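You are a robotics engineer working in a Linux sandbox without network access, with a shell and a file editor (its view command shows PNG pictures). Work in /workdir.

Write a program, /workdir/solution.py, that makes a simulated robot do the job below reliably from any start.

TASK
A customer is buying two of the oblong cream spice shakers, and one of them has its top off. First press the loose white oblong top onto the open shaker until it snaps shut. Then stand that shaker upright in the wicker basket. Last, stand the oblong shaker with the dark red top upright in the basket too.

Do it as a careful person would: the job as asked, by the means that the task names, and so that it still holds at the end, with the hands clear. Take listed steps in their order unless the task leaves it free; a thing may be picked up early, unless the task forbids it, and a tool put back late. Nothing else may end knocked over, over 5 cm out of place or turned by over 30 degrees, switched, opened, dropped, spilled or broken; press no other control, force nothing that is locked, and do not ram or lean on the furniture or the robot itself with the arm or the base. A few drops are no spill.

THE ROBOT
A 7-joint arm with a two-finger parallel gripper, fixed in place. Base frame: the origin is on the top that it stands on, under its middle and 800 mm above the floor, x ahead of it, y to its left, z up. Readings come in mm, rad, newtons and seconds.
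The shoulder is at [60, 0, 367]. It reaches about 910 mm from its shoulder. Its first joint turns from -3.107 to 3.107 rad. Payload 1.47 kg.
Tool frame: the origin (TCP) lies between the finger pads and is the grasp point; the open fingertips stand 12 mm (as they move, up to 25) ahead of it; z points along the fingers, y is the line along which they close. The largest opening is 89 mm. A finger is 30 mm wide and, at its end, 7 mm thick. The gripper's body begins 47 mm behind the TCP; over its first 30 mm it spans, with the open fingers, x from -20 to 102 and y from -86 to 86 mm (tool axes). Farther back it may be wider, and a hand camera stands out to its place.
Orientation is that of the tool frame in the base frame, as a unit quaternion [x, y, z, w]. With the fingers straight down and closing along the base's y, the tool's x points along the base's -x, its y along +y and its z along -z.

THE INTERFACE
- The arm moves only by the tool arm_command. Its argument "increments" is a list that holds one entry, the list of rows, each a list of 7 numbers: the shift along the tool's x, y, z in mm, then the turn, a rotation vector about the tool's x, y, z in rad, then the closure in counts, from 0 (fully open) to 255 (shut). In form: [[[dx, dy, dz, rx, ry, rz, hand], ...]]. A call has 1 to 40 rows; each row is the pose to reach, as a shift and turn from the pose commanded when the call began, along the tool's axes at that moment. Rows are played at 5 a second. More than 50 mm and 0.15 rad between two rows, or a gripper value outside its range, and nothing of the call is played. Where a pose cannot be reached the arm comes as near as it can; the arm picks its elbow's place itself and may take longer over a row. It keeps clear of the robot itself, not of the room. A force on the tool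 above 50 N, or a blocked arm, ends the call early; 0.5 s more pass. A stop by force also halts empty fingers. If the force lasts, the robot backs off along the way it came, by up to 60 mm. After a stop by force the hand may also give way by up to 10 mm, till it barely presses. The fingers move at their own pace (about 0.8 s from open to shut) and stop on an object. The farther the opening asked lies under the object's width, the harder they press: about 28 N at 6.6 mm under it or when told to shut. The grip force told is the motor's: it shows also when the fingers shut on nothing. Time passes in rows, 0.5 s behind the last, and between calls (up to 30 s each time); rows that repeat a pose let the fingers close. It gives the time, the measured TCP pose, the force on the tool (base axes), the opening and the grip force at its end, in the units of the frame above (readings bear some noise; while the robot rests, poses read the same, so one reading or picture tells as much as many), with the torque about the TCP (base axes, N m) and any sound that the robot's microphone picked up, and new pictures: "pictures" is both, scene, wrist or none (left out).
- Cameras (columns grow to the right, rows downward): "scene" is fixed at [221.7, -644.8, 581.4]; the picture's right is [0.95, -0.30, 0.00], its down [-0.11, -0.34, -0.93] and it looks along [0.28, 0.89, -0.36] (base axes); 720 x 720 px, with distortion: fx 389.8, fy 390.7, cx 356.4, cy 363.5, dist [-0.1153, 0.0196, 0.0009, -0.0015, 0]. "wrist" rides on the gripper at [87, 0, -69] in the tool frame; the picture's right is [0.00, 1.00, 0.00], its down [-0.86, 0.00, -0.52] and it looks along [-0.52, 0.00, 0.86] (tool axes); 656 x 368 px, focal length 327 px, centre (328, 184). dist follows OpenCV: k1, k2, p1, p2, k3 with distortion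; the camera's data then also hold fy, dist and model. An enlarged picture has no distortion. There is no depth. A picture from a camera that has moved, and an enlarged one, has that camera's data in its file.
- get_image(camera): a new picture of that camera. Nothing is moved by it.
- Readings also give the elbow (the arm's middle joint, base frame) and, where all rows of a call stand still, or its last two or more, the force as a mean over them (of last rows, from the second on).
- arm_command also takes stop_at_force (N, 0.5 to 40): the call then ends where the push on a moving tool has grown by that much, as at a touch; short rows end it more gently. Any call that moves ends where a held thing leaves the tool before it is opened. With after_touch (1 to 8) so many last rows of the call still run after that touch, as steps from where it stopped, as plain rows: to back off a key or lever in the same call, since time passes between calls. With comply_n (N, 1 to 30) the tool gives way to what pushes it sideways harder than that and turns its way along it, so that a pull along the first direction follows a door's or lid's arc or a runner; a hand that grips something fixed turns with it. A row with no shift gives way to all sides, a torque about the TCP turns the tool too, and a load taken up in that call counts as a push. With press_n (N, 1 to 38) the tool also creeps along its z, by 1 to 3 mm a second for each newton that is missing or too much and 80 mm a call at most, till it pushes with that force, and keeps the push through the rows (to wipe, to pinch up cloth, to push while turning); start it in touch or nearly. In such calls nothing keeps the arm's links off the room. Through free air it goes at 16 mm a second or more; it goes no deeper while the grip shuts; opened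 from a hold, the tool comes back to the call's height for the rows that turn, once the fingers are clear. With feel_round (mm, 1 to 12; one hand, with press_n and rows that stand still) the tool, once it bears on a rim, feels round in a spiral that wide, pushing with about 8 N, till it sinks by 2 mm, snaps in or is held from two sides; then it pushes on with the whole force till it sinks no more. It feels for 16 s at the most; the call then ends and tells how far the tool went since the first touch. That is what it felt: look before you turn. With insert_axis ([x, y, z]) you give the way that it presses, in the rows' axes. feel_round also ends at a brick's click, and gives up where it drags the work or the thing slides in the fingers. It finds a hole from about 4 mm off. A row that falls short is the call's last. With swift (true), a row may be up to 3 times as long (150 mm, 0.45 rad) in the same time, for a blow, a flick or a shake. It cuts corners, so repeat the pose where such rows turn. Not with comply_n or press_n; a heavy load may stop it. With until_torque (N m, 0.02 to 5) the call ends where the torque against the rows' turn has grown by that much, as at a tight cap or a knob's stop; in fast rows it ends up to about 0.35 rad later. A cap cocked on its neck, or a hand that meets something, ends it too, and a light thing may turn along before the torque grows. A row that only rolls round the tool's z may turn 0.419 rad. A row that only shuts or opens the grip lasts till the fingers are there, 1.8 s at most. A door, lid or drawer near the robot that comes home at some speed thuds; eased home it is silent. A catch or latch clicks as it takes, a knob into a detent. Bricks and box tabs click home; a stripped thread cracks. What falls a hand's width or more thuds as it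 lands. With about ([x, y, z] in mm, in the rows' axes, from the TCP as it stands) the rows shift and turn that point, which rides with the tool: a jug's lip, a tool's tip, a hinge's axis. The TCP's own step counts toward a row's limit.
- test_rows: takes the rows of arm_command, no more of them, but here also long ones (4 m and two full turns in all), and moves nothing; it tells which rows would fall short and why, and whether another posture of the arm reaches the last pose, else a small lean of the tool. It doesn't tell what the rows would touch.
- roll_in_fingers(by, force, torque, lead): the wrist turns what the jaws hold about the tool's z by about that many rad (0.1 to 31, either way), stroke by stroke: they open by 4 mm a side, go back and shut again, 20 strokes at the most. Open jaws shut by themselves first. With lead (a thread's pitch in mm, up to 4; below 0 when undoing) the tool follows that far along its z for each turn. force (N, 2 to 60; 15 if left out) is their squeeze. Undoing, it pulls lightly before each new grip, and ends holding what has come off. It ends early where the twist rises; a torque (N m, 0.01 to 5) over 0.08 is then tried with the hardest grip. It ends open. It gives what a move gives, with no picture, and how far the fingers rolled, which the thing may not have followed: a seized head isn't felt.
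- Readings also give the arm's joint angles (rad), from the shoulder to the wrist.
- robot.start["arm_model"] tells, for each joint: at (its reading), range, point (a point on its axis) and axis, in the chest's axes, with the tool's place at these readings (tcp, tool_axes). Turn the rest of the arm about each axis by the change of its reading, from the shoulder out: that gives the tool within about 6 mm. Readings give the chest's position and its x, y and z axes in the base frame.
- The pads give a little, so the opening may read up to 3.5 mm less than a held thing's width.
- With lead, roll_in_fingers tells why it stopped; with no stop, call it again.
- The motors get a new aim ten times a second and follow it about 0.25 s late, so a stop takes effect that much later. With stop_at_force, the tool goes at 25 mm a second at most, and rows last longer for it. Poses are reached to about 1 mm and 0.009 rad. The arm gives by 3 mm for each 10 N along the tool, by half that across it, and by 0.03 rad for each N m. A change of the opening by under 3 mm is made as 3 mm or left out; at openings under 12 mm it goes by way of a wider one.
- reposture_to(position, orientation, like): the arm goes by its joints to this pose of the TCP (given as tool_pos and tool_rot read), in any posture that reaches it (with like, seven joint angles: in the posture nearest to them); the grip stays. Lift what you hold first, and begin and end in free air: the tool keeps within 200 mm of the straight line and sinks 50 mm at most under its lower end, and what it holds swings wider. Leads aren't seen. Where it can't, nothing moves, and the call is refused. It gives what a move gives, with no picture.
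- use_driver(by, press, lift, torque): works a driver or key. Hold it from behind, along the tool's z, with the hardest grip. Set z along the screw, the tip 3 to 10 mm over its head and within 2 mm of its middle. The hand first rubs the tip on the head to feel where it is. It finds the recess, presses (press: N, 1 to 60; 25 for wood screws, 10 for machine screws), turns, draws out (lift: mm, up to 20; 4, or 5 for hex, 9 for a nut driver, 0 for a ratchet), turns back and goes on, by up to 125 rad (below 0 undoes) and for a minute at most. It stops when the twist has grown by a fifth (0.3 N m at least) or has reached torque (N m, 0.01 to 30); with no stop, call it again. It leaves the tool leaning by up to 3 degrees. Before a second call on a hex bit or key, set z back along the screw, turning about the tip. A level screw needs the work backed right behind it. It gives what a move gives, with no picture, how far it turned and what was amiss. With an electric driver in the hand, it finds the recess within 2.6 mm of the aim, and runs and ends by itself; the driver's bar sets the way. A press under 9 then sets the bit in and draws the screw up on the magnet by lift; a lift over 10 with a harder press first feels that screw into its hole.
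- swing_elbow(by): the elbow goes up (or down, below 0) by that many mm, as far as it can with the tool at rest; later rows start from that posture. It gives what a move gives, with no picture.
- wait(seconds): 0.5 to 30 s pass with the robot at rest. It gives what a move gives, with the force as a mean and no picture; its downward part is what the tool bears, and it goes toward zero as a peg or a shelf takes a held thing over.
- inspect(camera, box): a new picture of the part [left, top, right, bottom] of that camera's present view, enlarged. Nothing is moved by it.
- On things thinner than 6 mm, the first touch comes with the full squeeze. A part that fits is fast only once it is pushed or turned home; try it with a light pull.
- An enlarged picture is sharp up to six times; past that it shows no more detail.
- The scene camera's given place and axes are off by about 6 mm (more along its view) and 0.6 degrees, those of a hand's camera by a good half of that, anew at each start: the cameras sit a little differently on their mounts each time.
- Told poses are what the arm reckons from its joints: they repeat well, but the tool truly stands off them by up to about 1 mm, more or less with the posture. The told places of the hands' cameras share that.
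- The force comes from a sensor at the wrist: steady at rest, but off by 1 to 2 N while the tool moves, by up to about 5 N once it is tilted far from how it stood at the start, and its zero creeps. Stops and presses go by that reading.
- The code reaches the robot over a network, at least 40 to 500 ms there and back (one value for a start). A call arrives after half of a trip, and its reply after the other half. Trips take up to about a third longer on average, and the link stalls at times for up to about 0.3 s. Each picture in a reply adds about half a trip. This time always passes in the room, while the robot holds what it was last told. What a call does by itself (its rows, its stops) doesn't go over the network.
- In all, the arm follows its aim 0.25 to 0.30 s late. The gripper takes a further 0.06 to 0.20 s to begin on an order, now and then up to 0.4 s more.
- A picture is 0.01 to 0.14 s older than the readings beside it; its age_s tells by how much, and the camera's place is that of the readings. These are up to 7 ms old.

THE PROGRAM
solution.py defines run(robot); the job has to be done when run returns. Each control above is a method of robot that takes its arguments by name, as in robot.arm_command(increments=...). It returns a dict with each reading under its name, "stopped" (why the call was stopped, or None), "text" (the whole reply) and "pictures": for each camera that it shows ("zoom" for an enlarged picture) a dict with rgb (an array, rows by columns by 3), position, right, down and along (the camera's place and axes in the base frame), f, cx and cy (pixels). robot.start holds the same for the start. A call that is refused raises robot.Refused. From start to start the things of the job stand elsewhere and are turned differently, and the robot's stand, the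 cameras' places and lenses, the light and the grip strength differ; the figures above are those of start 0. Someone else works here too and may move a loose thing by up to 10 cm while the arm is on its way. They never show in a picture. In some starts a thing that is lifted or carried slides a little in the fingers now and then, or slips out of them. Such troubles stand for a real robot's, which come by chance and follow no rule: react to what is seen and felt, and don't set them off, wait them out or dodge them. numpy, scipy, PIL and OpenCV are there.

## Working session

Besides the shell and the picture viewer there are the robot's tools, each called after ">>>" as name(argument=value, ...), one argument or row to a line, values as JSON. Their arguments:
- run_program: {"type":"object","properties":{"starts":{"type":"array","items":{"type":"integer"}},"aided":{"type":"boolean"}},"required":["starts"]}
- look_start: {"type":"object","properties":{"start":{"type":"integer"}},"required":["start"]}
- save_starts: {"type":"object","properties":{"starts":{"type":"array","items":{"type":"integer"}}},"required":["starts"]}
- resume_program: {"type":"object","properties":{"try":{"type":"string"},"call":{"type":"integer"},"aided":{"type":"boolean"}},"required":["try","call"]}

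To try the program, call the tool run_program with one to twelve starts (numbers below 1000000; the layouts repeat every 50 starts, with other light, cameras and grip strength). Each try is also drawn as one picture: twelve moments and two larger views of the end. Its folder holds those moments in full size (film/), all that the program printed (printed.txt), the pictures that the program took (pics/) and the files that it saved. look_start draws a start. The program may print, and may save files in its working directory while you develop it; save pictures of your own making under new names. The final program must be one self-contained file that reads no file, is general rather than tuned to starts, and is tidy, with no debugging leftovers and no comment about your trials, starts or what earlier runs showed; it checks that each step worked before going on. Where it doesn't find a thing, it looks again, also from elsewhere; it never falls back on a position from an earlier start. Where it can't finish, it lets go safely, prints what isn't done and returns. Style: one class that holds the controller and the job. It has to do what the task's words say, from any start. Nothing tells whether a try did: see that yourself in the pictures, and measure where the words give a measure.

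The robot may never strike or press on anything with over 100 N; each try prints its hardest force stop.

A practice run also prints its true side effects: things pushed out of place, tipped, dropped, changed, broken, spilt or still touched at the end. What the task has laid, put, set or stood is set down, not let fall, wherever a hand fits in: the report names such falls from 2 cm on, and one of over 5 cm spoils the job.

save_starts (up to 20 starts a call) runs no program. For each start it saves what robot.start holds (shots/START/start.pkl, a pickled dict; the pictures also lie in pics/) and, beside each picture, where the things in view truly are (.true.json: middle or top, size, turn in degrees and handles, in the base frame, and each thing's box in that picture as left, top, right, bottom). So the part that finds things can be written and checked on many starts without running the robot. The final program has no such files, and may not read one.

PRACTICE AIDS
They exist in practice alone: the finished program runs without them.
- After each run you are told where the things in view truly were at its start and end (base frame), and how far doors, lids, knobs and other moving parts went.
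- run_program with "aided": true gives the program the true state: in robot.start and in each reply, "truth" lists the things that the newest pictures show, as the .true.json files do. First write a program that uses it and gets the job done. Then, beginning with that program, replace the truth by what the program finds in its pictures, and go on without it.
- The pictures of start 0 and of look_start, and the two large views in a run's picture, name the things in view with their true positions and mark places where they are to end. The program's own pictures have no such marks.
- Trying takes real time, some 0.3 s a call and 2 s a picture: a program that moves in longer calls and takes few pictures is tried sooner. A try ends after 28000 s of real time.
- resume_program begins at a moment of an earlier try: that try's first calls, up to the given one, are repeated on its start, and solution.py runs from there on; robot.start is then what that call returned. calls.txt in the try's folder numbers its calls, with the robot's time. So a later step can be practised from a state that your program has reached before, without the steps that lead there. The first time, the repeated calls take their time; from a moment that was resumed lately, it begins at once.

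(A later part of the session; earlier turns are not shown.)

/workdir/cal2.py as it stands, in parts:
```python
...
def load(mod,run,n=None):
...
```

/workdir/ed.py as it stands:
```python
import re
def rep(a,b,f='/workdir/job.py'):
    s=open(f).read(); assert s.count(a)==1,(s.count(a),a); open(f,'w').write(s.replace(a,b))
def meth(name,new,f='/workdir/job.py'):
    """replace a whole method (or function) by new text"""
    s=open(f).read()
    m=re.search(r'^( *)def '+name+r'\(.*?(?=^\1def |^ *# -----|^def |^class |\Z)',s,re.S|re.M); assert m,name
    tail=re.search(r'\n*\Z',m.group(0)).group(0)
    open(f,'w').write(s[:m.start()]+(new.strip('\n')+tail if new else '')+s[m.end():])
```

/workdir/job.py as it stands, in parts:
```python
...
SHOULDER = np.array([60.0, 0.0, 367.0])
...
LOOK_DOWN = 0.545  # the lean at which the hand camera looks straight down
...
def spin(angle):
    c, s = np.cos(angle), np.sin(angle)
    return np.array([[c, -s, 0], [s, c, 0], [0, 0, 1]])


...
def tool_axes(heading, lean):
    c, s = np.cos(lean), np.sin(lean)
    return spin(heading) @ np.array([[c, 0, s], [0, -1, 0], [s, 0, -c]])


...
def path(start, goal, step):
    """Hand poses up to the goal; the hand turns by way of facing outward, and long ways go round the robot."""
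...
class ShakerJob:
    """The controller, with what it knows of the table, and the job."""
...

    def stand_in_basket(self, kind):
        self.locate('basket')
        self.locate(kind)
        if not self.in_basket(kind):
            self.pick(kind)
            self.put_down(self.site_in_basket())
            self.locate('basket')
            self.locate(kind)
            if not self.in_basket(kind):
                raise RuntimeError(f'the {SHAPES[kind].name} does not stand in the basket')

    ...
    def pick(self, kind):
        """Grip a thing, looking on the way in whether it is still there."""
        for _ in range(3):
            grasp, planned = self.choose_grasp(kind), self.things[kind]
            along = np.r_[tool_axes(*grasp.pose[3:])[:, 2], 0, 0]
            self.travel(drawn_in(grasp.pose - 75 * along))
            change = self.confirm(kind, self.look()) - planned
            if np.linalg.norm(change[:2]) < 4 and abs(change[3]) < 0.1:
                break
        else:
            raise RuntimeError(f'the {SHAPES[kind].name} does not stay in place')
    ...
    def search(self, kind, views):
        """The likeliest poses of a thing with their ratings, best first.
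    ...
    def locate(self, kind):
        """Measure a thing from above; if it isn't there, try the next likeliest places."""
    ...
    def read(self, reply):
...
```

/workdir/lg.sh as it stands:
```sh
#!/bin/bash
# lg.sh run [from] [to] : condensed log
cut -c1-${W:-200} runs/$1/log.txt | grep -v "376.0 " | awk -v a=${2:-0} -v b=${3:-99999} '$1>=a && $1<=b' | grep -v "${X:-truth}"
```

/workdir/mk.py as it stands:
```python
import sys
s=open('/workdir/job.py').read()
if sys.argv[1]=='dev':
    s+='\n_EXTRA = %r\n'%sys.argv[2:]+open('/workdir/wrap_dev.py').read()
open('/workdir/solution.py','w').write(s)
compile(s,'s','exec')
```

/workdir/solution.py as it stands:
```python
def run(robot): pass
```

>>> resume_program(
  try="runs/038_start263",
  call=42,
)

```text
start 263: the program ran to its end; ended at 86 s after 0 calls; force stops 0; side effects: none; picture: runs/043_start263/film.png
truly, at the start (base frame, mm): paprika-labeled shaker middle [803.0, 156.0, 30.0], turned -122.0 degrees; wicker basket middle [568.0, -7.0, 41.0], turned 9.0 degrees; pepper-labeled shaker middle [270.0, 20.0, 30.0], turned -90.0 degrees; pepper-labeled shaker flap middle [270.0, -4.0, 65.0], turned to -0.0 degrees (shut 0.0, open 120.0); pepper-labeled shaker top middle [270.0, 20.0, 59.0], turned -90.0 degrees; coin middle [455.0, 160.0, 1.0], turned -20.0 degrees; sponge middle [360.0, 180.0, 16.0]; coin middle [500.0, 160.0, 1.0], turned -90.0 degrees; scale power switch middle [598.0, 164.0, 22.0], slid to 0.0 (shut 0.0, open 8.0); rubber stamp middle [460.0, 270.0, 39.0], turned 0.0 degrees; spray bottle trigger middle [314.0, 386.0, 225.0], turned to -0.0 degrees (shut 0.0, open 20.0)
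truly, at the end (base frame, mm): paprika-labeled shaker middle [757.0, 80.0, 30.0], turned -120.0 degrees; wicker basket middle [624.0, -10.0, 41.0], turned 9.0 degrees; pepper-labeled shaker middle [270.0, 20.0, 30.0], turned -90.0 degrees; kitchen scale tare button middle [720.0, 164.0, 19.0], slid to -0.0 (shut 0.0, open 2.0); paprika-labeled shaker top middle [840.0, 20.0, 8.0], turned -90.0 degrees; paprika-labeled shaker flap middle [840.0, 1.0, 14.0], turned to -0.0 degrees (shut 0.0, open 120.0); salt-labeled shaker flap middle [916.0, 170.0, 65.0], turned to -0.0 degrees (shut 0.0, open 120.0); scale power switch middle [598.0, 164.0, 22.0], slid to 0.0 (shut 0.0, open 8.0); salt-labeled shaker top middle [915.0, 190.0, 59.0], turned -86.0 degrees; salt-labeled shaker middle [915.0, 190.0, 30.0], turned -86.0 degrees; kitchen scale middle [665.0, 250.0, 9.0], turned 0.0 degrees; coin middle [500.0, 160.0, 1.0], turned -90.0 degrees; dial middle [820.0, 390.0, 48.0], turned to 0.0 degrees (shut 0.0, open 355.0); coin middle [455.0, 160.0, 1.0], turned -20.0 degrees; kitchen timer middle [820.0, 390.0, 17.0], turned 0.0 degrees; serving bowl middle [1065.0, 210.0, 30.0], turned -90.0 degrees
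truly, parts that move: pepper-labeled shaker flap turns from 0 (shut) to 120 (open) degrees: -0 at the start, -0 to -0 on the way, -0 at the end; scale power switch slides from 0 (shut) to 8 (open) mm: 0 at the start, 0 to 0 on the way, 0 at the end; spray bottle trigger turns from 0 (shut) to 20 (open) degrees: -0 at the start, -0 to -0 on the way, -0 at the end; kitchen scale tare button slides from 0 (shut) to 2 (open) mm: -0 at the start, -0 to -0 on the way, -0 at the end; paprika-labeled shaker flap turns from 0 (shut) to 120 (open) degrees: -0 at the start, -0 to -0 on the way, -0 at the end; salt-labeled shaker flap turns from 0 (shut) to 120 (open) degrees: -0 at the start, -0 to -0 on the way, -0 at the end; dial turns from 0 (shut) to 355 (open) degrees: 0 at the start, 0 to 0 on the way, 0 at the end
```

```bash
cd /workdir && cp job.py job_v8.py && python3 - <<'EOF'
from ed import *
rep('''        """Grip a thing, looking on the way in whether it is still there."""
''','''        """Grip a thing, looking on the way whether it and the basket are still where they were."""
        self.locate('basket')
''')
rep('''    def stand_in_basket(self, kind):
        self.locate('basket')
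        self.locate(kind)
''','''    def stand_in_basket(self, kind):
        self.locate(kind)
''')
EOF
python3 mk.py dev && sed -n 428,442p job.py
```

```text
    def stand_in_basket(self, kind):
        self.locate(kind)
        if not self.in_basket(kind):
            self.pick(kind)
            self.put_down(self.site_in_basket())
            self.locate('basket')
            self.locate(kind)
            if not self.in_basket(kind):
                raise RuntimeError(f'the {SHAPES[kind].name} does not stand in the basket')

    def in_basket(self, kind):
        basket = self.things['basket']
        along, across, _ = (self.things[kind] - basket)[:3] @ spin(basket[3])
        return np.hypot(along / 100, across / 80) < 1
```

>>> run_program(
  starts=[263,272,165,157],
)

```text
start 263: the program ran to its end; ended at 549 s after 329 calls; force stops 0; side effects: none; picture: runs/044_start263/film.png
truly, at the start (base frame, mm): paprika-labeled shaker middle [803.0, 156.0, 30.0], turned -122.0 degrees; wicker basket middle [568.0, -7.0, 41.0], turned 9.0 degrees; pepper-labeled shaker middle [270.0, 20.0, 30.0], turned -90.0 degrees; pepper-labeled shaker flap middle [270.0, -4.0, 65.0], turned to -0.0 degrees (shut 0.0, open 120.0); pepper-labeled shaker top middle [270.0, 20.0, 59.0], turned -90.0 degrees; coin middle [455.0, 160.0, 1.0], turned -20.0 degrees; sponge middle [360.0, 180.0, 16.0]; coin middle [500.0, 160.0, 1.0], turned -90.0 degrees; scale power switch middle [598.0, 164.0, 22.0], slid to 0.0 (shut 0.0, open 8.0); rubber stamp middle [460.0, 270.0, 39.0], turned 0.0 degrees; spray bottle trigger middle [314.0, 386.0, 225.0], turned to -0.0 degrees (shut 0.0, open 20.0)
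truly, at the end (base frame, mm): paprika-labeled shaker middle [641.0, -21.0, 37.0], turned 98.0 degrees; wicker basket middle [602.0, -28.0, 41.0], turned 9.0 degrees; pepper-labeled shaker middle [558.0, -34.0, 37.0], turned 99.0 degrees; pepper-labeled shaker flap middle [555.0, -11.0, 72.0], turned to -0.0 degrees (shut 0.0, open 120.0); pepper-labeled shaker top middle [558.0, -34.0, 66.0], turned 99.0 degrees; paprika-labeled shaker flap middle [644.0, -40.0, 72.0], turned to -0.0 degrees (shut 0.0, open 120.0); paprika-labeled shaker top middle [641.0, -21.0, 66.0], turned -82.0 degrees; scale power switch middle [598.0, 164.0, 22.0], slid to 0.0 (shut 0.0, open 8.0); coin middle [500.0, 160.0, 1.0], turned -90.0 degrees; coin middle [455.0, 160.0, 1.0], turned -20.0 degrees; sponge middle [360.0, 180.0, 16.0]; kitchen scale tare button middle [720.0, 164.0, 19.0], slid to -0.0 (shut 0.0, open 2.0); rubber stamp middle [460.0, 270.0, 39.0], turned 0.0 degrees; kitchen scale middle [665.0, 250.0, 9.0], turned 0.0 degrees; spray bottle middle [320.0, 350.0, 135.0], turned -80.0 degrees
truly, parts that move: pepper-labeled shaker flap turns from 0 (shut) to 120 (open) degrees: -0 at the start, -0 to -0 on the way, -0 at the end; scale power switch slides from 0 (shut) to 8 (open) mm: 0 at the start, 0 to 0 on the way, 0 at the end; spray bottle trigger turns from 0 (shut) to 20 (open) degrees: -0 at the start, -0 to -0 on the way, -0 at the end; paprika-labeled shaker flap turns from 0 (shut) to 120 (open) degrees: -0 at the start, -0 to 0.2 on the way, -0 at the end; salt-labeled shaker flap turns from 0 (shut) to 120 (open) degrees: -0 at the start, -0 to -0 on the way, -0 at the end; kitchen scale tare button slides from 0 (shut) to 2 (open) mm: -0 at the start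, -0 to -0 on the way, -0 at the end; cash box key turns from 0 (shut) to 90 (open) degrees: 0 at the start, 0 to 0 on the way, 0 at the end; dial turns from 0 (shut) to 355 (open) degrees: 0 at the start, 0 to 0 on the way, 0 at the end
Trouble: missed the white top
Done.
calls 329 time 549.2

start 272: the program ran to its end; ended at 309 s after 190 calls; force stops 0; side effects: none; picture: runs/044_start272/film.png
truly, at the start (base frame, mm): paprika-labeled shaker middle [860.0, -107.0, 30.0], turned 26.0 degrees; wicker basket middle [580.0, -36.0, 41.0], turned -109.0 degrees; pepper-labeled shaker middle [270.0, 20.0, 30.0], turned -90.0 degrees; pepper-labeled shaker top middle [270.0, 20.0, 59.0], turned -90.0 degrees; pepper-labeled shaker flap middle [270.0, -4.0, 65.0], turned to -0.0 degrees (shut 0.0, open 120.0); coin middle [455.0, 160.0, 1.0], turned -20.0 degrees; spray bottle trigger middle [314.0, 386.0, 225.0], turned to -0.0 degrees (shut 0.0, open 20.0); coin middle [500.0, 160.0, 1.0], turned -90.0 degrees; sponge middle [360.0, 180.0, 16.0]; scale power switch middle [598.0, 164.0, 22.0], slid to 0.0 (shut 0.0, open 8.0); rubber stamp middle [460.0, 270.0, 39.0], turned 0.0 degrees; spray bottle middle [320.0, 350.0, 135.0], turned -80.0 degrees; marker cap middle [449.0, 339.0, 10.0], turned 8.0 degrees; kitchen scale tare button middle [720.0, 164.0, 19.0], slid to -0.0 (shut 0.0, open 2.0); kitchen scale middle [665.0, 250.0, 9.0], turned 0.0 degrees
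truly, at the end (base frame, mm): paprika-labeled shaker middle [591.0, 2.0, 37.0], turned -17.0 degrees; wicker basket middle [580.0, -36.0, 41.0], turned -109.0 degrees; pepper-labeled shaker middle [567.0, -77.0, 37.0], turned 163.0 degrees; pepper-labeled shaker flap middle [544.0, -70.0, 72.0], turned to -0.0 degrees (shut 0.0, open 120.0); pepper-labeled shaker top middle [567.0, -77.0, 66.0], turned 163.0 degrees; paprika-labeled shaker flap middle [573.0, 8.0, 72.0], turned to -0.0 degrees (shut 0.0, open 120.0); paprika-labeled shaker top middle [591.0, 2.0, 66.0], turned 163.0 degrees; scale power switch middle [598.0, 164.0, 22.0], slid to 0.0 (shut 0.0, open 8.0); coin middle [500.0, 160.0, 1.0], turned -90.0 degrees; coin middle [455.0, 160.0, 1.0], turned -20.0 degrees; kitchen scale tare button middle [720.0, 164.0, 19.0], slid to -0.0 (shut 0.0, open 2.0); sponge middle [360.0, 180.0, 16.0]; rubber stamp middle [460.0, 270.0, 39.0], turned 0.0 degrees; kitchen scale middle [665.0, 250.0, 9.0], turned 0.0 degrees
truly, parts that move: pepper-labeled shaker flap turns from 0 (shut) to 120 (open) degrees: -0 at the start, -0 to -0 on the way, -0 at the end; spray bottle trigger turns from 0 (shut) to 20 (open) degrees: -0 at the start, -0 to -0 on the way, -0 at the end; scale power switch slides from 0 (shut) to 8 (open) mm: 0 at the start, 0 to 0 on the way, 0 at the end; kitchen scale tare button slides from 0 (shut) to 2 (open) mm: -0 at the start, -0 to -0 on the way, -0 at the end; paprika-labeled shaker flap turns from 0 (shut) to 120 (open) degrees: -0 at the start, -0 to -0 on the way, -0 at the end; salt-labeled shaker flap turns from 0 (shut) to 120 (open) degrees: -0 at the start, -0 to -0 on the way, -0 at the end; cash box key turns from 0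 (shut) to 90 (open) degrees: 0 at the start, 0 to 0 on the way, 0 at the end; dial turns from 0 (shut) to 355 (open) degrees: 0 at the start, 0 to 0 on the way, 0 at the end
Done.
calls 190 time 308.9

start 165: the program ran to its end; ended at 316 s after 180 calls; force stops 0; side effects: none; picture: runs/044_start165/film.png
truly, at the start (base frame, mm): paprika-labeled shaker middle [882.0, -112.0, 30.0], turned -171.0 degrees; wicker basket middle [449.0, -190.0, 41.0], turned 4.0 degrees; pepper-labeled shaker middle [220.0, -130.0, 30.0], turned -90.0 degrees; pepper-labeled shaker flap middle [220.0, -154.0, 65.0], turned to -0.0 degrees (shut 0.0, open 120.0); pepper-labeled shaker top middle [220.0, -130.0, 59.0], turned -90.0 degrees
truly, at the end (base frame, mm): paprika-labeled shaker middle [488.0, -186.0, 37.0], turned 95.0 degrees; wicker basket middle [449.0, -190.0, 41.0], turned 4.0 degrees; pepper-labeled shaker middle [405.0, -193.0, 37.0], turned -86.0 degrees; pepper-labeled shaker flap middle [407.0, -216.0, 72.0], turned to -0.0 degrees (shut 0.0, open 120.0); pepper-labeled shaker top middle [405.0, -193.0, 66.0], turned -86.0 degrees; paprika-labeled shaker flap middle [490.0, -205.0, 72.0], turned to -0.0 degrees (shut 0.0, open 120.0); paprika-labeled shaker top middle [488.0, -186.0, 66.0], turned -85.0 degrees; coin middle [405.0, 10.0, 1.0], turned -20.0 degrees; coin middle [450.0, 10.0, 1.0], turned -90.0 degrees; scale power switch middle [548.0, 14.0, 22.0], slid to 0.0 (shut 0.0, open 8.0); sponge middle [310.0, 30.0, 16.0]; rubber stamp middle [410.0, 120.0, 39.0], turned 0.0 degrees; kitchen scale tare button middle [670.0, 14.0, 19.0], slid to -0.0 (shut 0.0, open 2.0); kitchen scale middle [615.0, 100.0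, 9.0], turned 0.0 degrees; spray bottle middle [270.0, 200.0, 135.0], turned -80.0 degrees
truly, parts that move: pepper-labeled shaker flap turns from 0 (shut) to 120 (open) degrees: -0 at the start, -0 to -0 on the way, -0 at the end; scale power switch slides from 0 (shut) to 8 (open) mm: 0 at the start, 0 to 0 on the way, 0 at the end; kitchen scale tare button slides from 0 (shut) to 2 (open) mm: -0 at the start, -0 to -0 on the way, -0 at the end; paprika-labeled shaker flap turns from 0 (shut) to 120 (open) degrees: -0 at the start, -0 to -0 on the way, -0 at the end; salt-labeled shaker flap turns from 0 (shut) to 120 (open) degrees: -0 at the start, -0 to -0 on the way, -0 at the end; dial turns from 0 (shut) to 355 (open) degrees: 0 at the start, 0 to 0 on the way, 0 at the end; spray bottle trigger turns from 0 (shut) to 20 (open) degrees: -0 at the start, -0 to -0 on the way, -0 at the end; cash box key turns from 0 (shut) to 90 (open) degrees: 0 at the start, 0 to 0 on the way, 0 at the end
Done.
calls 180 time 315.5

start 157: the program ran to its end; ended at 401 s after 217 calls; force stops 0; side effects: none; picture: runs/044_start157/film.png
truly, at the start (base frame, mm): paprika-labeled shaker middle [907.0, -152.0, 30.0], turned -99.0 degrees; wicker basket middle [570.0, -195.0, 41.0], turned 101.0 degrees; pepper-labeled shaker middle [220.0, -130.0, 30.0], turned -90.0 degrees; spray bottle trigger middle [264.0, 236.0, 225.0], turned to -0.0 degrees (shut 0.0, open 20.0); rubber stamp middle [410.0, 120.0, 39.0], turned 0.0 degrees; scale power switch middle [548.0, 14.0, 22.0], slid to 0.0 (shut 0.0, open 8.0); spray bottle middle [270.0, 200.0, 135.0], turned -80.0 degrees; coin middle [450.0, 10.0, 1.0], turned -90.0 degrees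; coin middle [405.0, 10.0, 1.0], turned -20.0 degrees; kitchen scale middle [615.0, 100.0, 9.0], turned 0.0 degrees; marker cap middle [399.0, 189.0, 10.0], turned 8.0 degrees; sponge middle [310.0, 30.0, 16.0]; kitchen scale tare button middle [670.0, 14.0, 19.0], slid to -0.0 (shut 0.0, open 2.0); marker pen middle [392.0, 240.0, 9.0], turned 8.0 degrees; cash box key middle [580.0, 307.0, 37.0], turned to 0.0 degrees (shut 0.0, open 90.0)
truly, at the end (base frame, mm): paprika-labeled shaker middle [579.0, -238.0, 37.0], turned -168.0 degrees; wicker basket middle [570.0, -195.0, 41.0], turned 101.0 degrees; pepper-labeled shaker middle [559.0, -156.0, 37.0], turned 13.0 degrees; pepper-labeled shaker top middle [559.0, -156.0, 66.0], turned 13.0 degrees; pepper-labeled shaker flap middle [582.0, -150.0, 72.0], turned to -0.0 degrees (shut 0.0, open 120.0); paprika-labeled shaker top middle [579.0, -238.0, 66.0], turned 13.0 degrees; paprika-labeled shaker flap middle [597.0, -234.0, 72.0], turned to -0.0 degrees (shut 0.0, open 120.0); scale power switch middle [548.0, 14.0, 22.0], slid to 0.0 (shut 0.0, open 8.0); coin middle [450.0, 10.0, 1.0], turned -90.0 degrees; coin middle [405.0, 10.0, 1.0], turned -20.0 degrees; kitchen scale tare button middle [670.0, 14.0, 19.0], slid to -0.0 (shut 0.0, open 2.0); kitchen scale middle [615.0, 100.0, 9.0], turned 0.0 degrees; sponge middle [310.0, 30.0, 16.0]; rubber stamp middle [410.0, 120.0, 39.0], turned 0.0 degrees; marker cap middle [399.0, 189.0, 10.0], turned 8.0 degrees; salt-labeled shaker flap middle [866.0, 20.0, 65.0], turned to -0.0 degrees (shut 0.0, open 120.0)
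truly, parts that move: spray bottle trigger turns from 0 (shut) to 20 (open) degrees: -0 at the start, -0 to -0 on the way, -0 at the end; scale power switch slides from 0 (shut) to 8 (open) mm: 0 at the start, 0 to 0 on the way, 0 at the end; kitchen scale tare button slides from 0 (shut) to 2 (open) mm: -0 at the start, -0 to -0 on the way, -0 at the end; cash box key turns from 0 (shut) to 90 (open) degrees: 0 at the start, 0 to 0 on the way, 0 at the end; pepper-labeled shaker flap turns from 0 (shut) to 120 (open) degrees: -0 at the start, -0 to -0 on the way, -0 at the end; paprika-labeled shaker flap turns from 0 (shut) to 120 (open) degrees: -0 at the start, -0 to -0 on the way, -0 at the end; salt-labeled shaker flap turns from 0 (shut) to 120 (open) degrees: -0 at the start, -0 to -0 on the way, -0 at the end; dial turns from 0 (shut) to 355 (open) degrees: 0 at the start, 0 to 0 on the way, 0 at the end
Trouble: missed the open shaker
Done.
calls 217 time 401.0
```

```bash
cd /workdir && python3 sm.py 044 34 && W=210 X='truth\|stop_at_force\|travel\|  q \[' ./lg.sh 044_start263 21 260
```

```text
044_start157 >open !37:missed the open shaker') >open >top th0.82 th0.75 aim(q.99,.94) s+0.5 p-0.1 snap14 | lowq [(0.11, 'open', '36'), (0.76, 'basket', '158'), (0.76, 'basket', '181')]
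044_start165 >open >top th0.45 th0.62 aim(q.99,.80) s-0.1 p-0.1 snap30 UNW | lowq [(0.78, 'white', '127'), (0.79, 'basket', '135'), (0.79, 'basket', '144')]
044_start263 >open >top th-0.28 th-0.28 !101:missed the white top') UNW UNW >open UNW >top th0.10 th0.11 aim(q.99,.98) s-0.3 p-0.5 snap30 160/477@282 160/477@283 UNW | lowq [(0.73, 'basket', '158'), (0.74, 'basket', '210'), (0.74, 'basket', '325')]
044_start272 >open >top th1.10 th0.40 aim(q.99,.99) s+0.6 p+0.3 snap22 UNW | lowq [(0.69, 'basket', '145'), (0.76, 'basket', '163'), (0.77, 'basket', '132')]
  21   33.9  things {'basket': '[564.3 -7.9 0.00 0.15]', 'red': '[269.5 19.5 0.00 1.57]', 'open': '[801.9 156.0 0.00 1.01]', 'top': '[839.4 20.1 0.00 1.57]'} {shift=[-1.00 -2.90 -2.00], turn=[-0.01 0.00 0.00], 
  21   33.9 close_shaker
  21   33.9   locate top
  24   44.1     fit top [839.4 20.1 0.00 1.57] -> [839.5 20.5 0.00 1.57] 90.1deg q=0.99
  24   44.1   locate open
  26   46.5     fit open [801.9 156.0 0.00 1.01] -> [802.1 156.2 0.00 1.01] 57.7deg q=1.00
  26   46.5   shaker_may_stay
  26   46.5    = shaker_may_stay False 
  26   46.5   bring_near open
  26   46.5     pick open
  26   46.5       locate basket
  29   51.3         fit basket [564.3 -7.9 0.00 0.15] -> [565.0 -7.6 0.00 0.15] 8.3deg q=0.78
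  34   59.8       fit open [802.1 156.2 0.00 1.01] -> [802.0 156.1 0.00 1.01] 57.7deg q=0.99
  37   63.8       fit open [802.0 156.1 0.00 1.01] -> [802.2 156.4 0.00 1.01] 57.7deg q=0.99
  44   71.4      = pick {kind=open, pose=[801.6 155.5 61.9 1.01 0.31], lean=0.31, width=39.20, yaw=0, opening=63.20, offset=[-17.2 0.32 58.9], square=False, cost=0.47} 
  44   71.4     choose_site {kind=open, pose=[801.6 155.5 61.9 1.01 0.31], lean=0.31, width=39.20, yaw=0, opening=63.20, offset=[-17.2 0.32 58.9], square=False, cost=0.47}
  44   71.4      = choose_site {place=[755.7 80.1 0.00], pose=[754.8 79.1 61.4 1.05 0.31], cost=2.49, enclosed=False} cpu 9.6
  44   71.4     put_down {place=[755.7 80.1 0.00], pose=[754.8 79.1 61.4 1.05 0.31], cost=2.49, enclosed=False}
  51   91.8     locate open
  56   97.6       fit open [755.7 80.1 0.00 1.05] -> [756.3 80.0 0.00 1.06] 60.7deg q=1.00
  56   97.6   take_top
  56   97.6     bring_near top
  56   97.6       pick top
  56   97.6         locate basket
  59  101.9           fit basket [565.0 -7.6 0.00 0.15] -> [565.2 -7.4 0.00 0.14] 8.1deg q=0.78
  62  108.6         fit top [839.5 20.5 0.00 1.57] -> [839.7 19.9 0.00 1.57] 90.0deg q=0.98
  64  111.0         fit top [839.7 19.9 0.00 1.57] -> [839.9 19.9 0.00 1.57] 89.9deg q=0.97
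  65  112.6         feel_table
  67  115.5          = feel_table True 
  67  115.5          table_height -0.28
  71  119.5        = pick {kind=top, pose=[839.5 20.5 21.8 0.00 0.35], lean=0.35, width=78, yaw=1.57, opening=89.00, offset=[-7.7 -0.15 20.1], square=False, cost=0.77} 
  71  119.5       choose_site {kind=top, pose=[839.5 20.5 21.8 0.00 0.35], lean=0.35, width=78, yaw=1.57, opening=89.00, offset=[-7.7 -0.15 20.1], square=False, cost=0.77}
  71  119.5        = choose_site {place=[739.7 -103.9 0.00], pose=[739.8 -103.5 21.5 1.57 0.35], cost=1.27, enclosed=False} 
  71  119.5       put_down {place=[739.7 -103.9 0.00], pose=[739.8 -103.5 21.5 1.57 0.35], cost=1.27, enclosed=False}
  81  134.5       locate top
  87  142.1         fit top [739.7 -103.9 0.00 3.14] -> [739.7 -103.4 0.00 3.14] 179.9deg q=0.98
  87  142.1     pick top
  87  142.1       locate basket
  90  146.6         fit basket [565.2 -7.4 0.00 0.14] -> [564.8 -7.3 0.00 0.15] 8.8deg q=0.78
  93  153.1       fit top [739.7 -103.4 0.00 3.14] -> [739.6 -104.0 0.00 3.13] 179.6deg q=0.98
  98  158.9       fit top [739.6 -104.0 0.00 3.13] -> [740.2 -104.1 0.00 3.14] 179.7deg q=0.97
  99  160.5       feel_table
 100  162.2        = feel_table False 
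 100  162.2        table_height -0.28
 101  163.6     !! pick RuntimeError('missed the white top')
 101  163.6   !! take_top RuntimeError('missed the white top')
 101  163.6 !! close_shaker RuntimeError('missed the white top')
 101  163.6 let_go
 103  166.9 survey
 126  208.6     unwind -0.70
 128  209.4       REFUSED reposture_to it found no way there; nothing moved
 130  210.8       REFUSED reposture_to it found no way there; nothing moved
 132  212.4       REFUSED reposture_to it found no way there; nothing moved
 136  218.2     unwind -0.70
 138  219.8       REFUSED reposture_to it found no way there; nothing moved
 140  223.0       REFUSED reposture_to it found no way there; nothing moved
 142  224.5       REFUSED reposture_to it found no way there; nothing moved
 150  240.0  things {'basket': '[597.7 -28.0 0.00 0.14]', 'red': '[269.0 19.4 0.00 1.57]', 'open': '[755.1 79.6 0.00 1.06]'} {shift=[-0.60 -2.80 -2.30], turn=[-0.01 0.00 0.00], zoom=1.00, known=True}
 150  240.0 close_shaker
 150  240.0   locate top
 153  265.8     fit top [738.4 -104.1 0.00 -0.01] -> [739.4 -103.8 0.00 -0.00] -0.1deg q=0.98
 153  265.8   locate open
 155  268.5     fit open [755.1 79.6 0.00 1.06] -> [755.9 79.5 0.00 1.06] 60.5deg q=1.00
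 155  268.5   shaker_may_stay
 155  268.5    = shaker_may_stay False cpu 1.1
 155  268.5   bring_near open
 155  268.5     pick open
 155  268.5       locate basket
 158  274.0         fit basket [597.7 -28.0 0.00 0.14] -> [598.0 -28.0 0.00 0.14] 8.2deg q=0.73
 158  274.0         unwind -0.05
 160  279.3           * reposture_to  tcp [439.5, -19.5, 400.2] F [0.0, 0.1, -0.1] w 88.8 
 165  286.6       fit open [755.9 79.5 0.00 1.06] -> [755.5 78.9 0.00 1.06] 60.4deg q=0.99
 168  290.6       fit open [755.5 78.9 0.00 1.06] -> [756.0 79.5 0.00 1.05] 60.4deg q=0.99
 170  294.3      = pick {kind=open, pose=[755.9 79.5 62.0 1.06 0.00], lean=0.00, width=39.20, yaw=0, opening=63.20, offset=[-0.12 -0.71 61.9], square=True, cost=0.17} 
 170  294.3     choose_site {kind=open, pose=[755.9 79.5 62.0 1.06 0.00], lean=0.00, width=39.20, yaw=0, opening=63.20, offset=[-0.12 -0.71 61.9], square=True, cost=0.17}
 170  294.3      = choose_site {place=[755.5 76.6 0.00], pose=[756.1 76.4 61.9 1.05 0.00], cost=5.21, enclosed=False} cpu 8.1
 170  294.3     put_down {place=[755.5 76.6 0.00], pose=[756.1 76.4 61.9 1.05 0.00], cost=5.21, enclosed=False}
 177  312.2     locate open
 182  318.1       fit open [755.5 76.6 0.00 1.05] -> [756.5 78.1 0.00 1.05] 60.0deg q=1.00
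 182  318.1   take_top
 182  318.1     bring_near top
 182  318.1       pick top
 182  318.1         locate basket
 185  322.4           fit basket [598.0 -28.0 0.00 0.14] -> [598.5 -27.7 0.00 0.15] 8.4deg q=0.75
 188  327.4         fit top [739.4 -103.8 0.00 -0.00] -> [739.7 -104.3 0.00 -0.00] -0.2deg q=0.98
 191  331.6         fit top [739.7 -104.3 0.00 -0.00] -> [739.8 -104.3 0.00 -0.00] -0.2deg q=0.98
 192  333.3         feel_table
 194  336.2          = feel_table True 
 194  336.2          table_height 0.10
 196  339.0        = pick {kind=top, pose=[739.4 -103.8 24.6 -0.15 0.00], lean=0.00, width=47.00, yaw=0, opening=71.00, offset=[-0.26 0.10 24.6], square=False, cost=2.95} 
 196  339.0       choose_site {kind=top, pose=[739.4 -103.8 24.6 -0.15 0.00], lean=0.00, width=47.00, yaw=0, opening=71.00, offset=[-0.26 0.10 24.6], square=False, cost=2.95}
 196  339.0        = choose_site {place=[411.5 60.6 0.00], pose=[411.6 60.9 24.6 0.52 0.00], cost=2.12, enclosed=False} 
 196  339.0       put_down {place=[411.5 60.6 0.00], pose=[411.6 60.9 24.6 0.52 0.00], cost=2.12, enclosed=False}
 204  356.0       locate top
 207  359.8         fit top [411.5 60.6 0.00 0.53] -> [412.2 60.6 0.00 0.60] 34.1deg q=0.99
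 207  359.8     pick top
 207  359.8       locate basket
 210  363.6         fit basket [598.5 -27.7 0.00 0.15] -> [598.3 -27.8 0.00 0.14] 8.1deg q=0.74
 213  368.7       fit top [412.2 60.6 0.00 0.60] -> [412.3 60.5 0.00 0.59] 33.9deg q=0.96
 216  372.5       fit top [412.3 60.5 0.00 0.59] -> [412.6 60.8 0.00 0.59] 33.9deg q=0.94
 217  374.2       feel_table
 219  377.2        = feel_table True 
 219  377.2        table_height 0.11
 223  381.2      = pick {kind=top, pose=[412.2 60.6 24.6 0.60 0.00], lean=0.00, width=47.00, yaw=0, opening=71.00, offset=[-0.13 0.60 24.7], square=True, cost=-1.98} 
 223  381.2   seat_top
 223  381.2     aim_top
 229  389.4       fit open [756.5 78.1 0.00 1.05] -> [756.4 77.5 0.00 1.05] 59.9deg q=0.99
 229  389.4       fit top [733.7 39.8 137.0 1.02] -> [732.7 38.7 137.0 1.05] 59.9deg q=0.98
 229  389.4      = aim_top [756.4 77.2 76.7 1.05 0.00] 
 240  403.7   press_top
 243  406.3     fit white [756.4 77.5 0.00 1.05] -> [756.3 77.2 0.00 1.04] 59.7deg q=0.89
 251  417.1     *  {'press_n': 14, 'comply_n': 2} tcp [758.4, 77.5, 90.8] F [-3.0, -0.3, 14.2] w 0.0 
 252  418.9     *  {'press_n': 22, 'comply_n': 2} tcp [758.5, 77.5, 90.6] F [-0.4, 0.0, 20.6] w 0.0 
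 253  420.7     *  {'press_n': 30, 'comply_n': 2} tcp [758.4, 77.8, 89.6] F [-0.6, 0.4, 28.2] w 0.0  heard: snap
 254  422.3     *  {'press_n': 12, 'comply_n': 2} tcp [756.3, 77.6, 89.7] F [0.9, 0.9, 13.8] w 0.0 
 255  423.9     *  {'press_n': 2, 'comply_n': 2} tcp [752.5, 76.9, 89.9] F [0.2, -0.3, 3.6] w 0.0 
 257  427.7 stand_in_basket white
 257  427.7   locate white
```

```bash
cd /workdir && awk '$1>=101 && $1<=160' runs/044_start263/log.txt | cut -c1-170 | grep -v "fit " ; awk '$1>=276 && $1<=292' runs/044_start263/log.txt | cut -c1-170; W=210 X='truth\|stop_at_force\|  q \[' ./lg.sh 044_start157 21 62
```

```text
 101  163.6     !! pick RuntimeError('missed the white top')
 101  163.6   !! take_top RuntimeError('missed the white top')
 101  163.6 !! close_shaker RuntimeError('missed the white top')
 101  163.6 let_go
 103  166.9 survey
 103  166.9   travel [745.7 -250.3 376.0 -0.35 0.55]
 106  171.4   travel [557.9 -181.7 376.0 -0.35 0.55]
 107  173.2    q [0.64 -0.27 -0.95 2.27 -0.45 0.51 0.33]
 108  174.2   travel [360.6 -109.7 376.0 -0.35 0.55]
 110  177.1   travel [380.0 0.00 376.0 0.00 0.55]
 112  179.3   travel [590.0 0.00 376.0 0.00 0.55]
 113  181.2    q [0.83 -0.23 -0.81 2.28 -0.33 0.50 0.24]
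 114  182.2   travel [790.0 0.00 376.0 0.00 0.55]
 116  185.0   travel [745.7 250.3 376.0 0.35 0.55]
 118  188.0   travel [557.9 181.7 376.0 0.35 0.55]
 120  190.9   travel [360.6 109.7 376.0 0.35 0.55]
 122  193.9   travel [304.7 -206.1 376.0 -0.70 0.55]
 124  205.7   travel [465.4 -341.4 376.0 -0.70 0.55]
 125  207.6    q [0.60 -0.47 -1.20 2.23 -0.80 0.65 0.56]
 126  208.6   travel [618.3 -470.3 376.0 -0.70 0.55]
 126  208.6     unwind -0.70
 128  209.4       REFUSED reposture_to it found no way there; nothing moved
 130  210.8       REFUSED reposture_to it found no way there; nothing moved
 132  212.4       REFUSED reposture_to it found no way there; nothing moved
 135  217.2    q [1.76 -0.75 -2.12 1.37 -0.87 0.85 0.45]
 136  218.2   travel [618.3 470.3 376.0 0.70 0.55]
 136  218.2     unwind -0.70
 138  219.8       REFUSED reposture_to it found no way there; nothing moved
 140  223.0       REFUSED reposture_to it found no way there; nothing moved
 142  224.5       REFUSED reposture_to it found no way there; nothing moved
 146  234.3   travel [465.4 341.4 376.0 0.70 0.55]
 148  237.2   travel [304.7 206.1 376.0 0.70 0.55]
 150  240.0  things {'basket': '[597.7 -28.0 0.00 0.14]', 'red': '[269.0 19.4 0.00 1.57]', 'open': '[755.1 79.6 0.00 1.06]'} {shift=[-0.60 -2.80 -2.30], turn=[-0.01 0.00 
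 150  240.0 close_shaker
 150  240.0   locate top
 150  240.0     travel [700.2 -98.2 160.9 -0.15 0.55]
 153  265.8   locate open
 153  265.8     travel [716.8 75.2 160.9 0.11 0.55]
 155  268.5   shaker_may_stay
 155  268.5    = shaker_may_stay False cpu 1.1
 155  268.5   bring_near open
 155  268.5     pick open
 155  268.5       locate basket
 155  268.5         travel [559.1 -26.0 295.9 -0.05 0.55]
 157  273.0          q [1.99 0.27 -1.98 2.47 0.72 0.28 -0.54]
 158  274.0       travel [755.9 79.5 137.0 1.06 0.00]
 158  274.0         unwind -0.05
 160  279.3           * reposture_to  tcp [439.5, -19.5, 400.2] F [0.0, 0.1, -0.1] w 88.8 
 277  454.9    = pick {kind=white, pose=[752.3 77.2 70.1 1.04 0.00], lean=0.00, width=47.00, yaw=0, opening=71.00, offset=[0.08 -0.42 69.8], square=True, cost=0.05} 
 277  454.9   site_in_basket
 277  454.9     travel [639.4 -21.8 171.8 -1.43 0.00]
 279  461.3      q [0.82 0.95 -1.13 1.69 0.94 1.14 0.84]
 280  462.3     fit basket [598.2 -27.8 0.00 0.14] -> [598.8 -28.1 0.00 0.17] 10.0deg q=0.82
 280  462.3    = site_in_basket {place=[639.8 -21.8 7.0], pose=[639.4 -21.8 76.8 -1.43 0.00], enclosed=True} 
 280  462.3   put_down {place=[639.8 -21.8 7.0], pose=[639.4 -21.8 76.8 -1.43 0.00], enclosed=True}
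 281  466.3     *  {'stop_at_force': 4} tcp [639.3, -22.1, 90.5] F [-0.2, 0.1, -0.3] w 47.2 
 282  468.8     *  {'stop_at_force': 3} tcp [639.7, -21.6, 76.8] F [-0.3, -0.1, 0.4] w 47.2 stopped in row 10: the force on the tool changed by as much as was asked; the 
 282  468.8     ELBOW160/477 [0.742, 1.087, -0.981, 1.679, 1.061, 1.002, 0.798]
 283  470.4     ELBOW160/477 [0.742, 1.087, -0.979, 1.679, 1.061, 1.0, 0.789]
 286  474.6   locate basket
 286  474.6     travel [559.6 -25.8 295.9 -0.05 0.55]
 288  480.1      q [1.97 0.27 -1.97 2.46 0.70 0.30 -0.52]
 289  481.1     fit basket [598.2 -27.8 0.00 0.14] -> [598.3 -28.1 0.00 0.15] 8.5deg q=0.76
 289  481.1   locate white
 289  481.1     travel [601.2 -20.3 167.9 -0.04 0.55]
 289  481.1       unwind -0.05
 291  485.8         * reposture_to  tcp [439.5, -19.6, 399.7] F [-0.2, 0.2, -0.1] w 88.8 
  22   39.1  things {'basket': '[568.2 -196.1 0.00 1.83]', 'red': '[220.6 -129.7 0.00 1.57]', 'open': '[907.7 -152.7 0.00 1.40]', 'top': '[790.4 -130.3 0.00 1.57]'} {shift=[2.10 -3.30 1.50], turn=[-0.01 0.00 -0
  22   39.1 close_shaker
  22   39.1   locate top
  22   39.1     travel [752.4 -123.5 160.9 -0.18 0.55]
  25   50.4     fit top [790.4 -130.3 0.00 1.57] -> [790.7 -130.5 0.00 1.57] 89.8deg q=0.98
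  25   50.4   locate open
  25   50.4     travel [869.6 -145.8 160.9 -0.18 0.55]
  27   53.2     fit open [907.7 -152.7 0.00 1.40] -> [907.4 -152.2 0.00 1.41] 80.6deg q=0.99
  27   53.2   shaker_may_stay
  27   53.2    = shaker_may_stay False 
  27   53.2   bring_near open
  27   53.2     pick open
  27   53.2       locate basket
  27   53.2         travel [532.1 -182.2 295.9 -0.37 0.55]
  30   58.9         fit basket [568.2 -196.1 0.00 1.83] -> [570.0 -196.7 0.00 1.79] 102.7deg q=0.77
  30   58.9       travel [835.2 -140.3 111.8 -0.16 0.87]
  33   65.2       fit open [907.4 -152.2 0.00 1.41] -> [907.9 -152.7 0.00 1.41] 80.7deg q=0.97
  36   69.5       fit open [907.9 -152.7 0.00 1.41] -> [907.6 -154.4 0.00 1.52] 87.4deg q=0.11
  37   71.2     !! pick RuntimeError('missed the open shaker')
  37   71.2   !! bring_near RuntimeError('missed the open shaker')
  37   71.2 !! close_shaker RuntimeError('missed the open shaker')
  37   71.2 let_go
  39   74.2 survey
  58  106.1  things {'basket': '[568.2 -196.3 0.00 1.83]', 'red': '[220.4 -130.0 0.00 1.57]', 'open': '[862.4 -229.0 0.00 1.38]', 'top': '[790.1 -130.5 0.00 1.57]'} {shift=[2.20 -3.40 1.50], turn=[-0.01 0.00 -0
  58  106.1 close_shaker
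  58  106.1   locate top
  58  106.1     travel [752.1 -123.7 160.9 -0.18 0.55]
  61  117.3     fit top [790.1 -130.5 0.00 1.57] -> [790.5 -130.4 0.00 1.57] 89.7deg q=0.98
  61  117.3   locate open
  61  117.3     travel [825.2 -218.4 160.9 -0.28 0.55]
```

```bash
cd /workdir && python3 - <<'EOF'
import re,glob,collections
res=collections.Counter()
for d in sorted(glob.glob('runs/0*_start*')):
    try: L=open(d+'/log.txt').read().splitlines()
    except: continue
    for i,l in enumerate(L):
        m=re.search(r' unwind (-?[\d.]+)',l)
        if m and int(l.split()[0])>0:
            for k in L[i+1:i+9]:
                if 'reposture_to' in k:
                    res[(round(float(m[1]),1),'REF' in k)]+=1; break
print(sorted(res.items()))
EOF
python3 - <<'EOF'
import pickle
d=pickle.load(open('/workdir/shots/0/start.pkl','rb')) if __import__('os').path.exists('/workdir/shots/0/start.pkl') else None
print(d and d['arm_model'])
EOF
ls /workdir/shots | head -3
```

```text
[((-1.1, True), 3), ((-0.7, True), 7), ((-0.4, False), 3), ((-0.3, False), 13), ((-0.1, False), 12), ((-0.0, False), 16), ((0.0, True), 1), ((0.1, False), 1), ((0.1, True), 8), ((0.2, False), 1), ((0.6, False), 4), ((0.8, False), 1)]
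{'at': [-0.75171, -0.14818, 0.148, 2.22233, 0.02478, 1.06779, 2.52462], 'range': [[-3.05433, 3.05433], [-2.02458, 2.05949], [-3.05433, 3.05433], [-0.05236, 3.15905], [-3.05433, 3.05433], [-1.65806, 3.10669], [-3.05433, 3.05433]], 'point': [[60.0, 0.0, 0.0], [60.0, 0.0, 0.0], [28.4, 29.5, 289.8], [71.2, 0.1, 297.5], [347.3, -193.5, 199.7], [347.3, -193.5, 199.7], [409.1, -237.4, 102.5]], 'axis': [[0.0, 0.0, 1.0], [0.6829, 0.7305, 0.0], [-0.1079, 0.1008, 0.989], [0.5689, 0.8221, -0.0218], [0.7137, -0.5067, -0.4837], [0.5789, 0.8154, 0.0], [-0.0015, 0.001, -1.0]], 'slides': [False, False, False, False, False, False, False], 'tcp': [408.9, -237.3, -47.3], 'tool_axes': [[-1.0, 0.0003, 0.0015], [0.0003, 1.0, 0.001], [-0.0015, 0.001, -1.0]]}
0
1
10
```

```bash
cd /workdir && python3 - <<'EOF'
import pickle,numpy as np
from scipy.spatial.transform import Rotation as R
np.set_printoptions(suppress=True,precision=2)
m=pickle.load(open('/workdir/shots/0/start.pkl','rb'))['arm_model']
def fk(q):
    pts=np.array(m['point'],float); ax=np.array(m['axis'],float); tcp=np.array(m['tcp'],float); T=np.array(m['tool_axes'],float)
    for i in range(7):
        r=R.from_rotvec(ax[i]/np.linalg.norm(ax[i])*(q[i]-m['at'][i])); c=pts[i].copy()
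        pts[i+1:]=r.apply(pts[i+1:]-c)+c if i<6 else pts[i+1:]; 
        if i<6: ax[i+1:]=r.apply(ax[i+1:])
        tcp=r.apply(tcp-c)+c; T=r.apply(T)
    return tcp+[0,0,367],pts+[0,0,367],T
for a,b in (([0.6,-0.47,-1.2,2.23,-0.8,0.65,0.56],[-0.7,-0.75,0,2.7,0,0.6,0]),([1.76,-0.75,-2.12,1.37,-0.87,0.85,0.45],[-0.7,-0.75,0,2.7,0,0.6,0]),([1.99,0.27,-1.98,2.47,0.72,0.28,-0.54],[-0.05,-0.75,0,2.7,0,0.6,0]),([0.429, -0.586, -0.11, 2.482, 2.559, -0.435, -2.475],[0.0, -0.906, 0.138, 2.948, 0.309, 0.225, -0.216])):
    print()
    for s in np.linspace(0,1,6):
        t,p,T=fk(np.array(a)*(1-s)+np.array(b)*s); print(t.round(),p[3].round(),T[2].round(2))
EOF
grep -h "robot's body" runs/*/log.txt | cut -c1-200 | head -5
```

```text
[ 465. -343.  379.] [  -8. -106.  637.] [ 0.39 -0.34 -0.85]
[ 443. -318.  398.] [-40. -81. 636.] [ 0.45 -0.28 -0.85]
[ 421. -293.  415.] [-65. -45. 634.] [ 0.49 -0.26 -0.83]
[ 400. -272.  424.] [-79.   1. 630.] [ 0.5  -0.27 -0.82]
[ 378. -256.  420.] [-79.  52. 625.] [ 0.48 -0.31 -0.82]
[ 355. -249.  400.] [-63. 104. 617.] [ 0.43 -0.36 -0.83]

[ 621. -468.  381.] [ 145. -207.  563.] [ 0.41 -0.34 -0.85]
[ 554. -444.  435.] [  49. -211.  577.] [ 0.57 -0.17 -0.8 ]
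[ 487. -394.  512.] [ -39. -168.  592.] [ 0.7  -0.12 -0.7 ]
[ 432. -323.  550.] [-96. -87. 605.] [ 0.73 -0.17 -0.66]
[ 399. -265.  511.] [-106.   13.  614.] [ 0.65 -0.26 -0.72]
[ 355. -249.  400.] [-63. 104. 617.] [ 0.43 -0.36 -0.83]

[561. -23. 298.] [ 80.  73. 655.] [ 0.53 -0.03 -0.85]
[519.  -5. 213.] [112.  19. 659.] [ 0.32  0.12 -0.94]
[493.  27. 212.] [ 97. -38. 660.] [ 0.25  0.28 -0.92]
[484.  39. 270.] [ 40. -71. 655.] [ 0.31  0.35 -0.88]
[471.  20. 344.] [-37. -58. 643.] [ 0.45  0.26 -0.86]
[446. -19. 400.] [-101.    8.  617.] [ 0.56 -0.03 -0.83]

[438.  30. 399.] [-45. -55. 640.] [ 0.77  0.06 -0.64]
[467. -10. 437.] [-67. -49. 632.] [ 0.87  0.02 -0.48]
[480. -14. 470.] [-87. -39. 623.] [ 0.92  0.06 -0.38]
[479.   6. 478.] [-106.  -27.  613.] [ 0.91  0.14 -0.39]
[464.  28. 453.] [-123.  -11.  601.] [ 0.86  0.16 -0.49]
[439.  30. 401.] [-139.    7.  589.] [ 0.77  0.06 -0.64]
 130  234.7       *   tcp [439.2, -15.2, 296.3] F [0.0, 0.5, 0.1] w 88.9 stopped in row 2: the arm was blocked (arm near the robot's body); the commanded pose is n
 130  234.7     !! travel RuntimeError("the arm was stopped: stopped in row 2: the arm was blocked (arm near the robot's body); the commanded pose is now the measured one")
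 130  234.7   !! locate RuntimeError("the arm was stopped: stopped in row 2: the arm was blocked (arm near the robot's body); the commanded pose is now the measured one")
 130  234.7 !! stand_in_basket RuntimeError("the arm was stopped: stopped in row 2: the arm was blocked (arm near the robot's body); the commanded pose is now the measured one")
  65  118.2     *   tcp [409.7, -127.9, 376.1] F [0.9, -0.4, 0.1] w 88.9 stopped in row 6: the arm was blocked (arm near the robot's body); the commanded pose is n
```

```bash
cd /workdir && cat > probe.py <<'EOF'

def run(robot):
    job = ShakerJob(robot)
    np.set_printoptions(suppress=True)
    def show(t): print(t, job.pose.round(2), job.joints)
    show('start')
    def rep(angle, r, z, like, lean=LOOK_DOWN):
        place = np.r_[(SHOULDER + r * spin(angle)[:, 0])[:2], z]
        turn = Rotation.from_matrix(tool_axes(angle, lean)).as_quat()
        try:
            job.read(robot.reposture_to(position=place.tolist(), orientation=turn.tolist(), like=like))
            show('ok %s' % ((angle, r, z, like),)); return True
        except robot.Refused as e:
            print('refused', angle, r, z, like); return False
    (rep(-0.7, 380, 400, [-0.7, -0.6, 0, 2.6, 0, 0.6, 0]) or rep(-0.7, 380, 400, [-0.7, -0.75, 0, 2.7, 0, 0.6, 0])
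     or rep(-0.7, 450, 400, [-0.7, -0.45, 0, 2.5, 0, 0.6, 0]) or rep(-0.7, 380, 360, [-0.7, -0.6, 0, 2.6, 0, 0.6, 0])
     or rep(-0.55, 380, 400, [-0.55, -0.6, 0, 2.6, 0, 0.6, 0]) or rep(-0.35, 380, 400, [-0.35, -0.6, 0, 2.6, 0, 0.6, 0]))
    for a in (-0.7, -1.05, -0.5, 0, 0.7, 1.05):
        rep(a, 380, 400, [a, -0.6, 0, 2.6, 0, 0.6, 0])
EOF
cat job.py probe.py > solution.py; sed -n 125,129p runs/044_start263/calls.txt
```

```text
125 207.6 s arm_command
126 208.6 s arm_command
127 209.4 s arm_command
128 210.8 s arm_command
129 212.4 s arm_command
```

>>> resume_program(
  try="runs/044_start263",
  call=127,
)

```text
start 263: the program ran to its end; ended at 216 s after 9 calls; force stops 0; side effects: none; picture: runs/045_start263/film.png
truly, at the start (base frame, mm): paprika-labeled shaker middle [803.0, 156.0, 30.0], turned -122.0 degrees; wicker basket middle [568.0, -7.0, 41.0], turned 9.0 degrees; pepper-labeled shaker middle [270.0, 20.0, 30.0], turned -90.0 degrees; pepper-labeled shaker flap middle [270.0, -4.0, 65.0], turned to -0.0 degrees (shut 0.0, open 120.0); pepper-labeled shaker top middle [270.0, 20.0, 59.0], turned -90.0 degrees; coin middle [455.0, 160.0, 1.0], turned -20.0 degrees; sponge middle [360.0, 180.0, 16.0]; coin middle [500.0, 160.0, 1.0], turned -90.0 degrees; scale power switch middle [598.0, 164.0, 22.0], slid to 0.0 (shut 0.0, open 8.0); rubber stamp middle [460.0, 270.0, 39.0], turned 0.0 degrees; spray bottle trigger middle [314.0, 386.0, 225.0], turned to -0.0 degrees (shut 0.0, open 20.0)
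truly, at the end (base frame, mm): paprika-labeled shaker middle [757.0, 80.0, 30.0], turned -120.0 degrees; wicker basket middle [602.0, -28.0, 41.0], turned 9.0 degrees; pepper-labeled shaker middle [270.0, 20.0, 30.0], turned -90.0 degrees; spray bottle trigger middle [314.0, 386.0, 225.0], turned to -0.0 degrees (shut 0.0, open 20.0); spray bottle middle [320.0, 350.0, 135.0], turned -80.0 degrees; paper bag middle [250.0, 570.0, 98.0]; ink pad middle [190.0, 310.0, 7.0], turned -90.0 degrees; price card middle [195.0, 435.0, 0.0], turned 0.0 degrees; sponge middle [360.0, 180.0, 16.0]; rubber stamp middle [460.0, 270.0, 39.0], turned 0.0 degrees; marker cap middle [449.0, 339.0, 10.0], turned 8.0 degrees; marker pen middle [442.0, 390.0, 9.0], turned 8.0 degrees
truly, parts that move: pepper-labeled shaker flap turns from 0 (shut) to 120 (open) degrees: -0 at the start, -0 to -0 on the way, -0 at the end; scale power switch slides from 0 (shut) to 8 (open) mm: 0 at the start, 0 to 0 on the way, 0 at the end; spray bottle trigger turns from 0 (shut) to 20 (open) degrees: -0 at the start, -0 to -0 on the way, -0 at the end; paprika-labeled shaker flap turns from 0 (shut) to 120 (open) degrees: -0 at the start, -0 to -0 on the way, -0 at the end; salt-labeled shaker flap turns from 0 (shut) to 120 (open) degrees: -0 at the start, -0 to -0 on the way, -0 at the end; kitchen scale tare button slides from 0 (shut) to 2 (open) mm: -0 at the start, -0 to -0 on the way, -0 at the end; cash box key turns from 0 (shut) to 90 (open) degrees: 0 at the start, 0 to 0 on the way, 0 at the end; dial turns from 0 (shut) to 355 (open) degrees: 0 at the start, 0 to 0 on the way, 0 at the end
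start [ 464.4  -341.9   409.9    -0.7     0.55] [0.571, -0.503, -1.126, 2.178, -0.764, 0.74, 0.534]
refused -0.7 380 400 [-0.7, -0.6, 0, 2.6, 0, 0.6, 0]
refused -0.7 380 400 [-0.7, -0.75, 0, 2.7, 0, 0.6, 0]
ok (-0.7, 450, 400, [-0.7, -0.45, 0, 2.5, 0, 0.6, 0]) [ 404.6  -289.6   399.2    -0.7     0.54] [-0.721, -0.464, 0.019, 2.491, 0.019, 0.572, -0.017]
refused -0.7 380 400 [-0.7, -0.6, 0, 2.6, 0, 0.6, 0]
refused -1.05 380 400 [-1.05, -0.6, 0, 2.6, 0, 0.6, 0]
refused -0.5 380 400 [-0.5, -0.6, 0, 2.6, 0, 0.6, 0]
ok (0, 380, 400, [0, -0.6, 0, 2.6, 0, 0.6, 0]) [439.7    0.4  400.    -0.     0.55] [-0.003, -0.75, 0.005, 2.674, 0.002, 0.674, 0.002]
ok (0.7, 380, 400, [0.7, -0.6, 0, 2.6, 0, 0.6, 0]) [350.6  245.1  400.1    0.7    0.55] [0.684, -0.749, 0.016, 2.674, 0.014, 0.67, -0.009]
ok (1.05, 380, 400, [1.05, -0.6, 0, 2.6, 0, 0.6, 0]) [248.3  330.3  399.5    1.05   0.54] [1.031, -0.749, 0.023, 2.674, 0.016, 0.672, -0.01]
```

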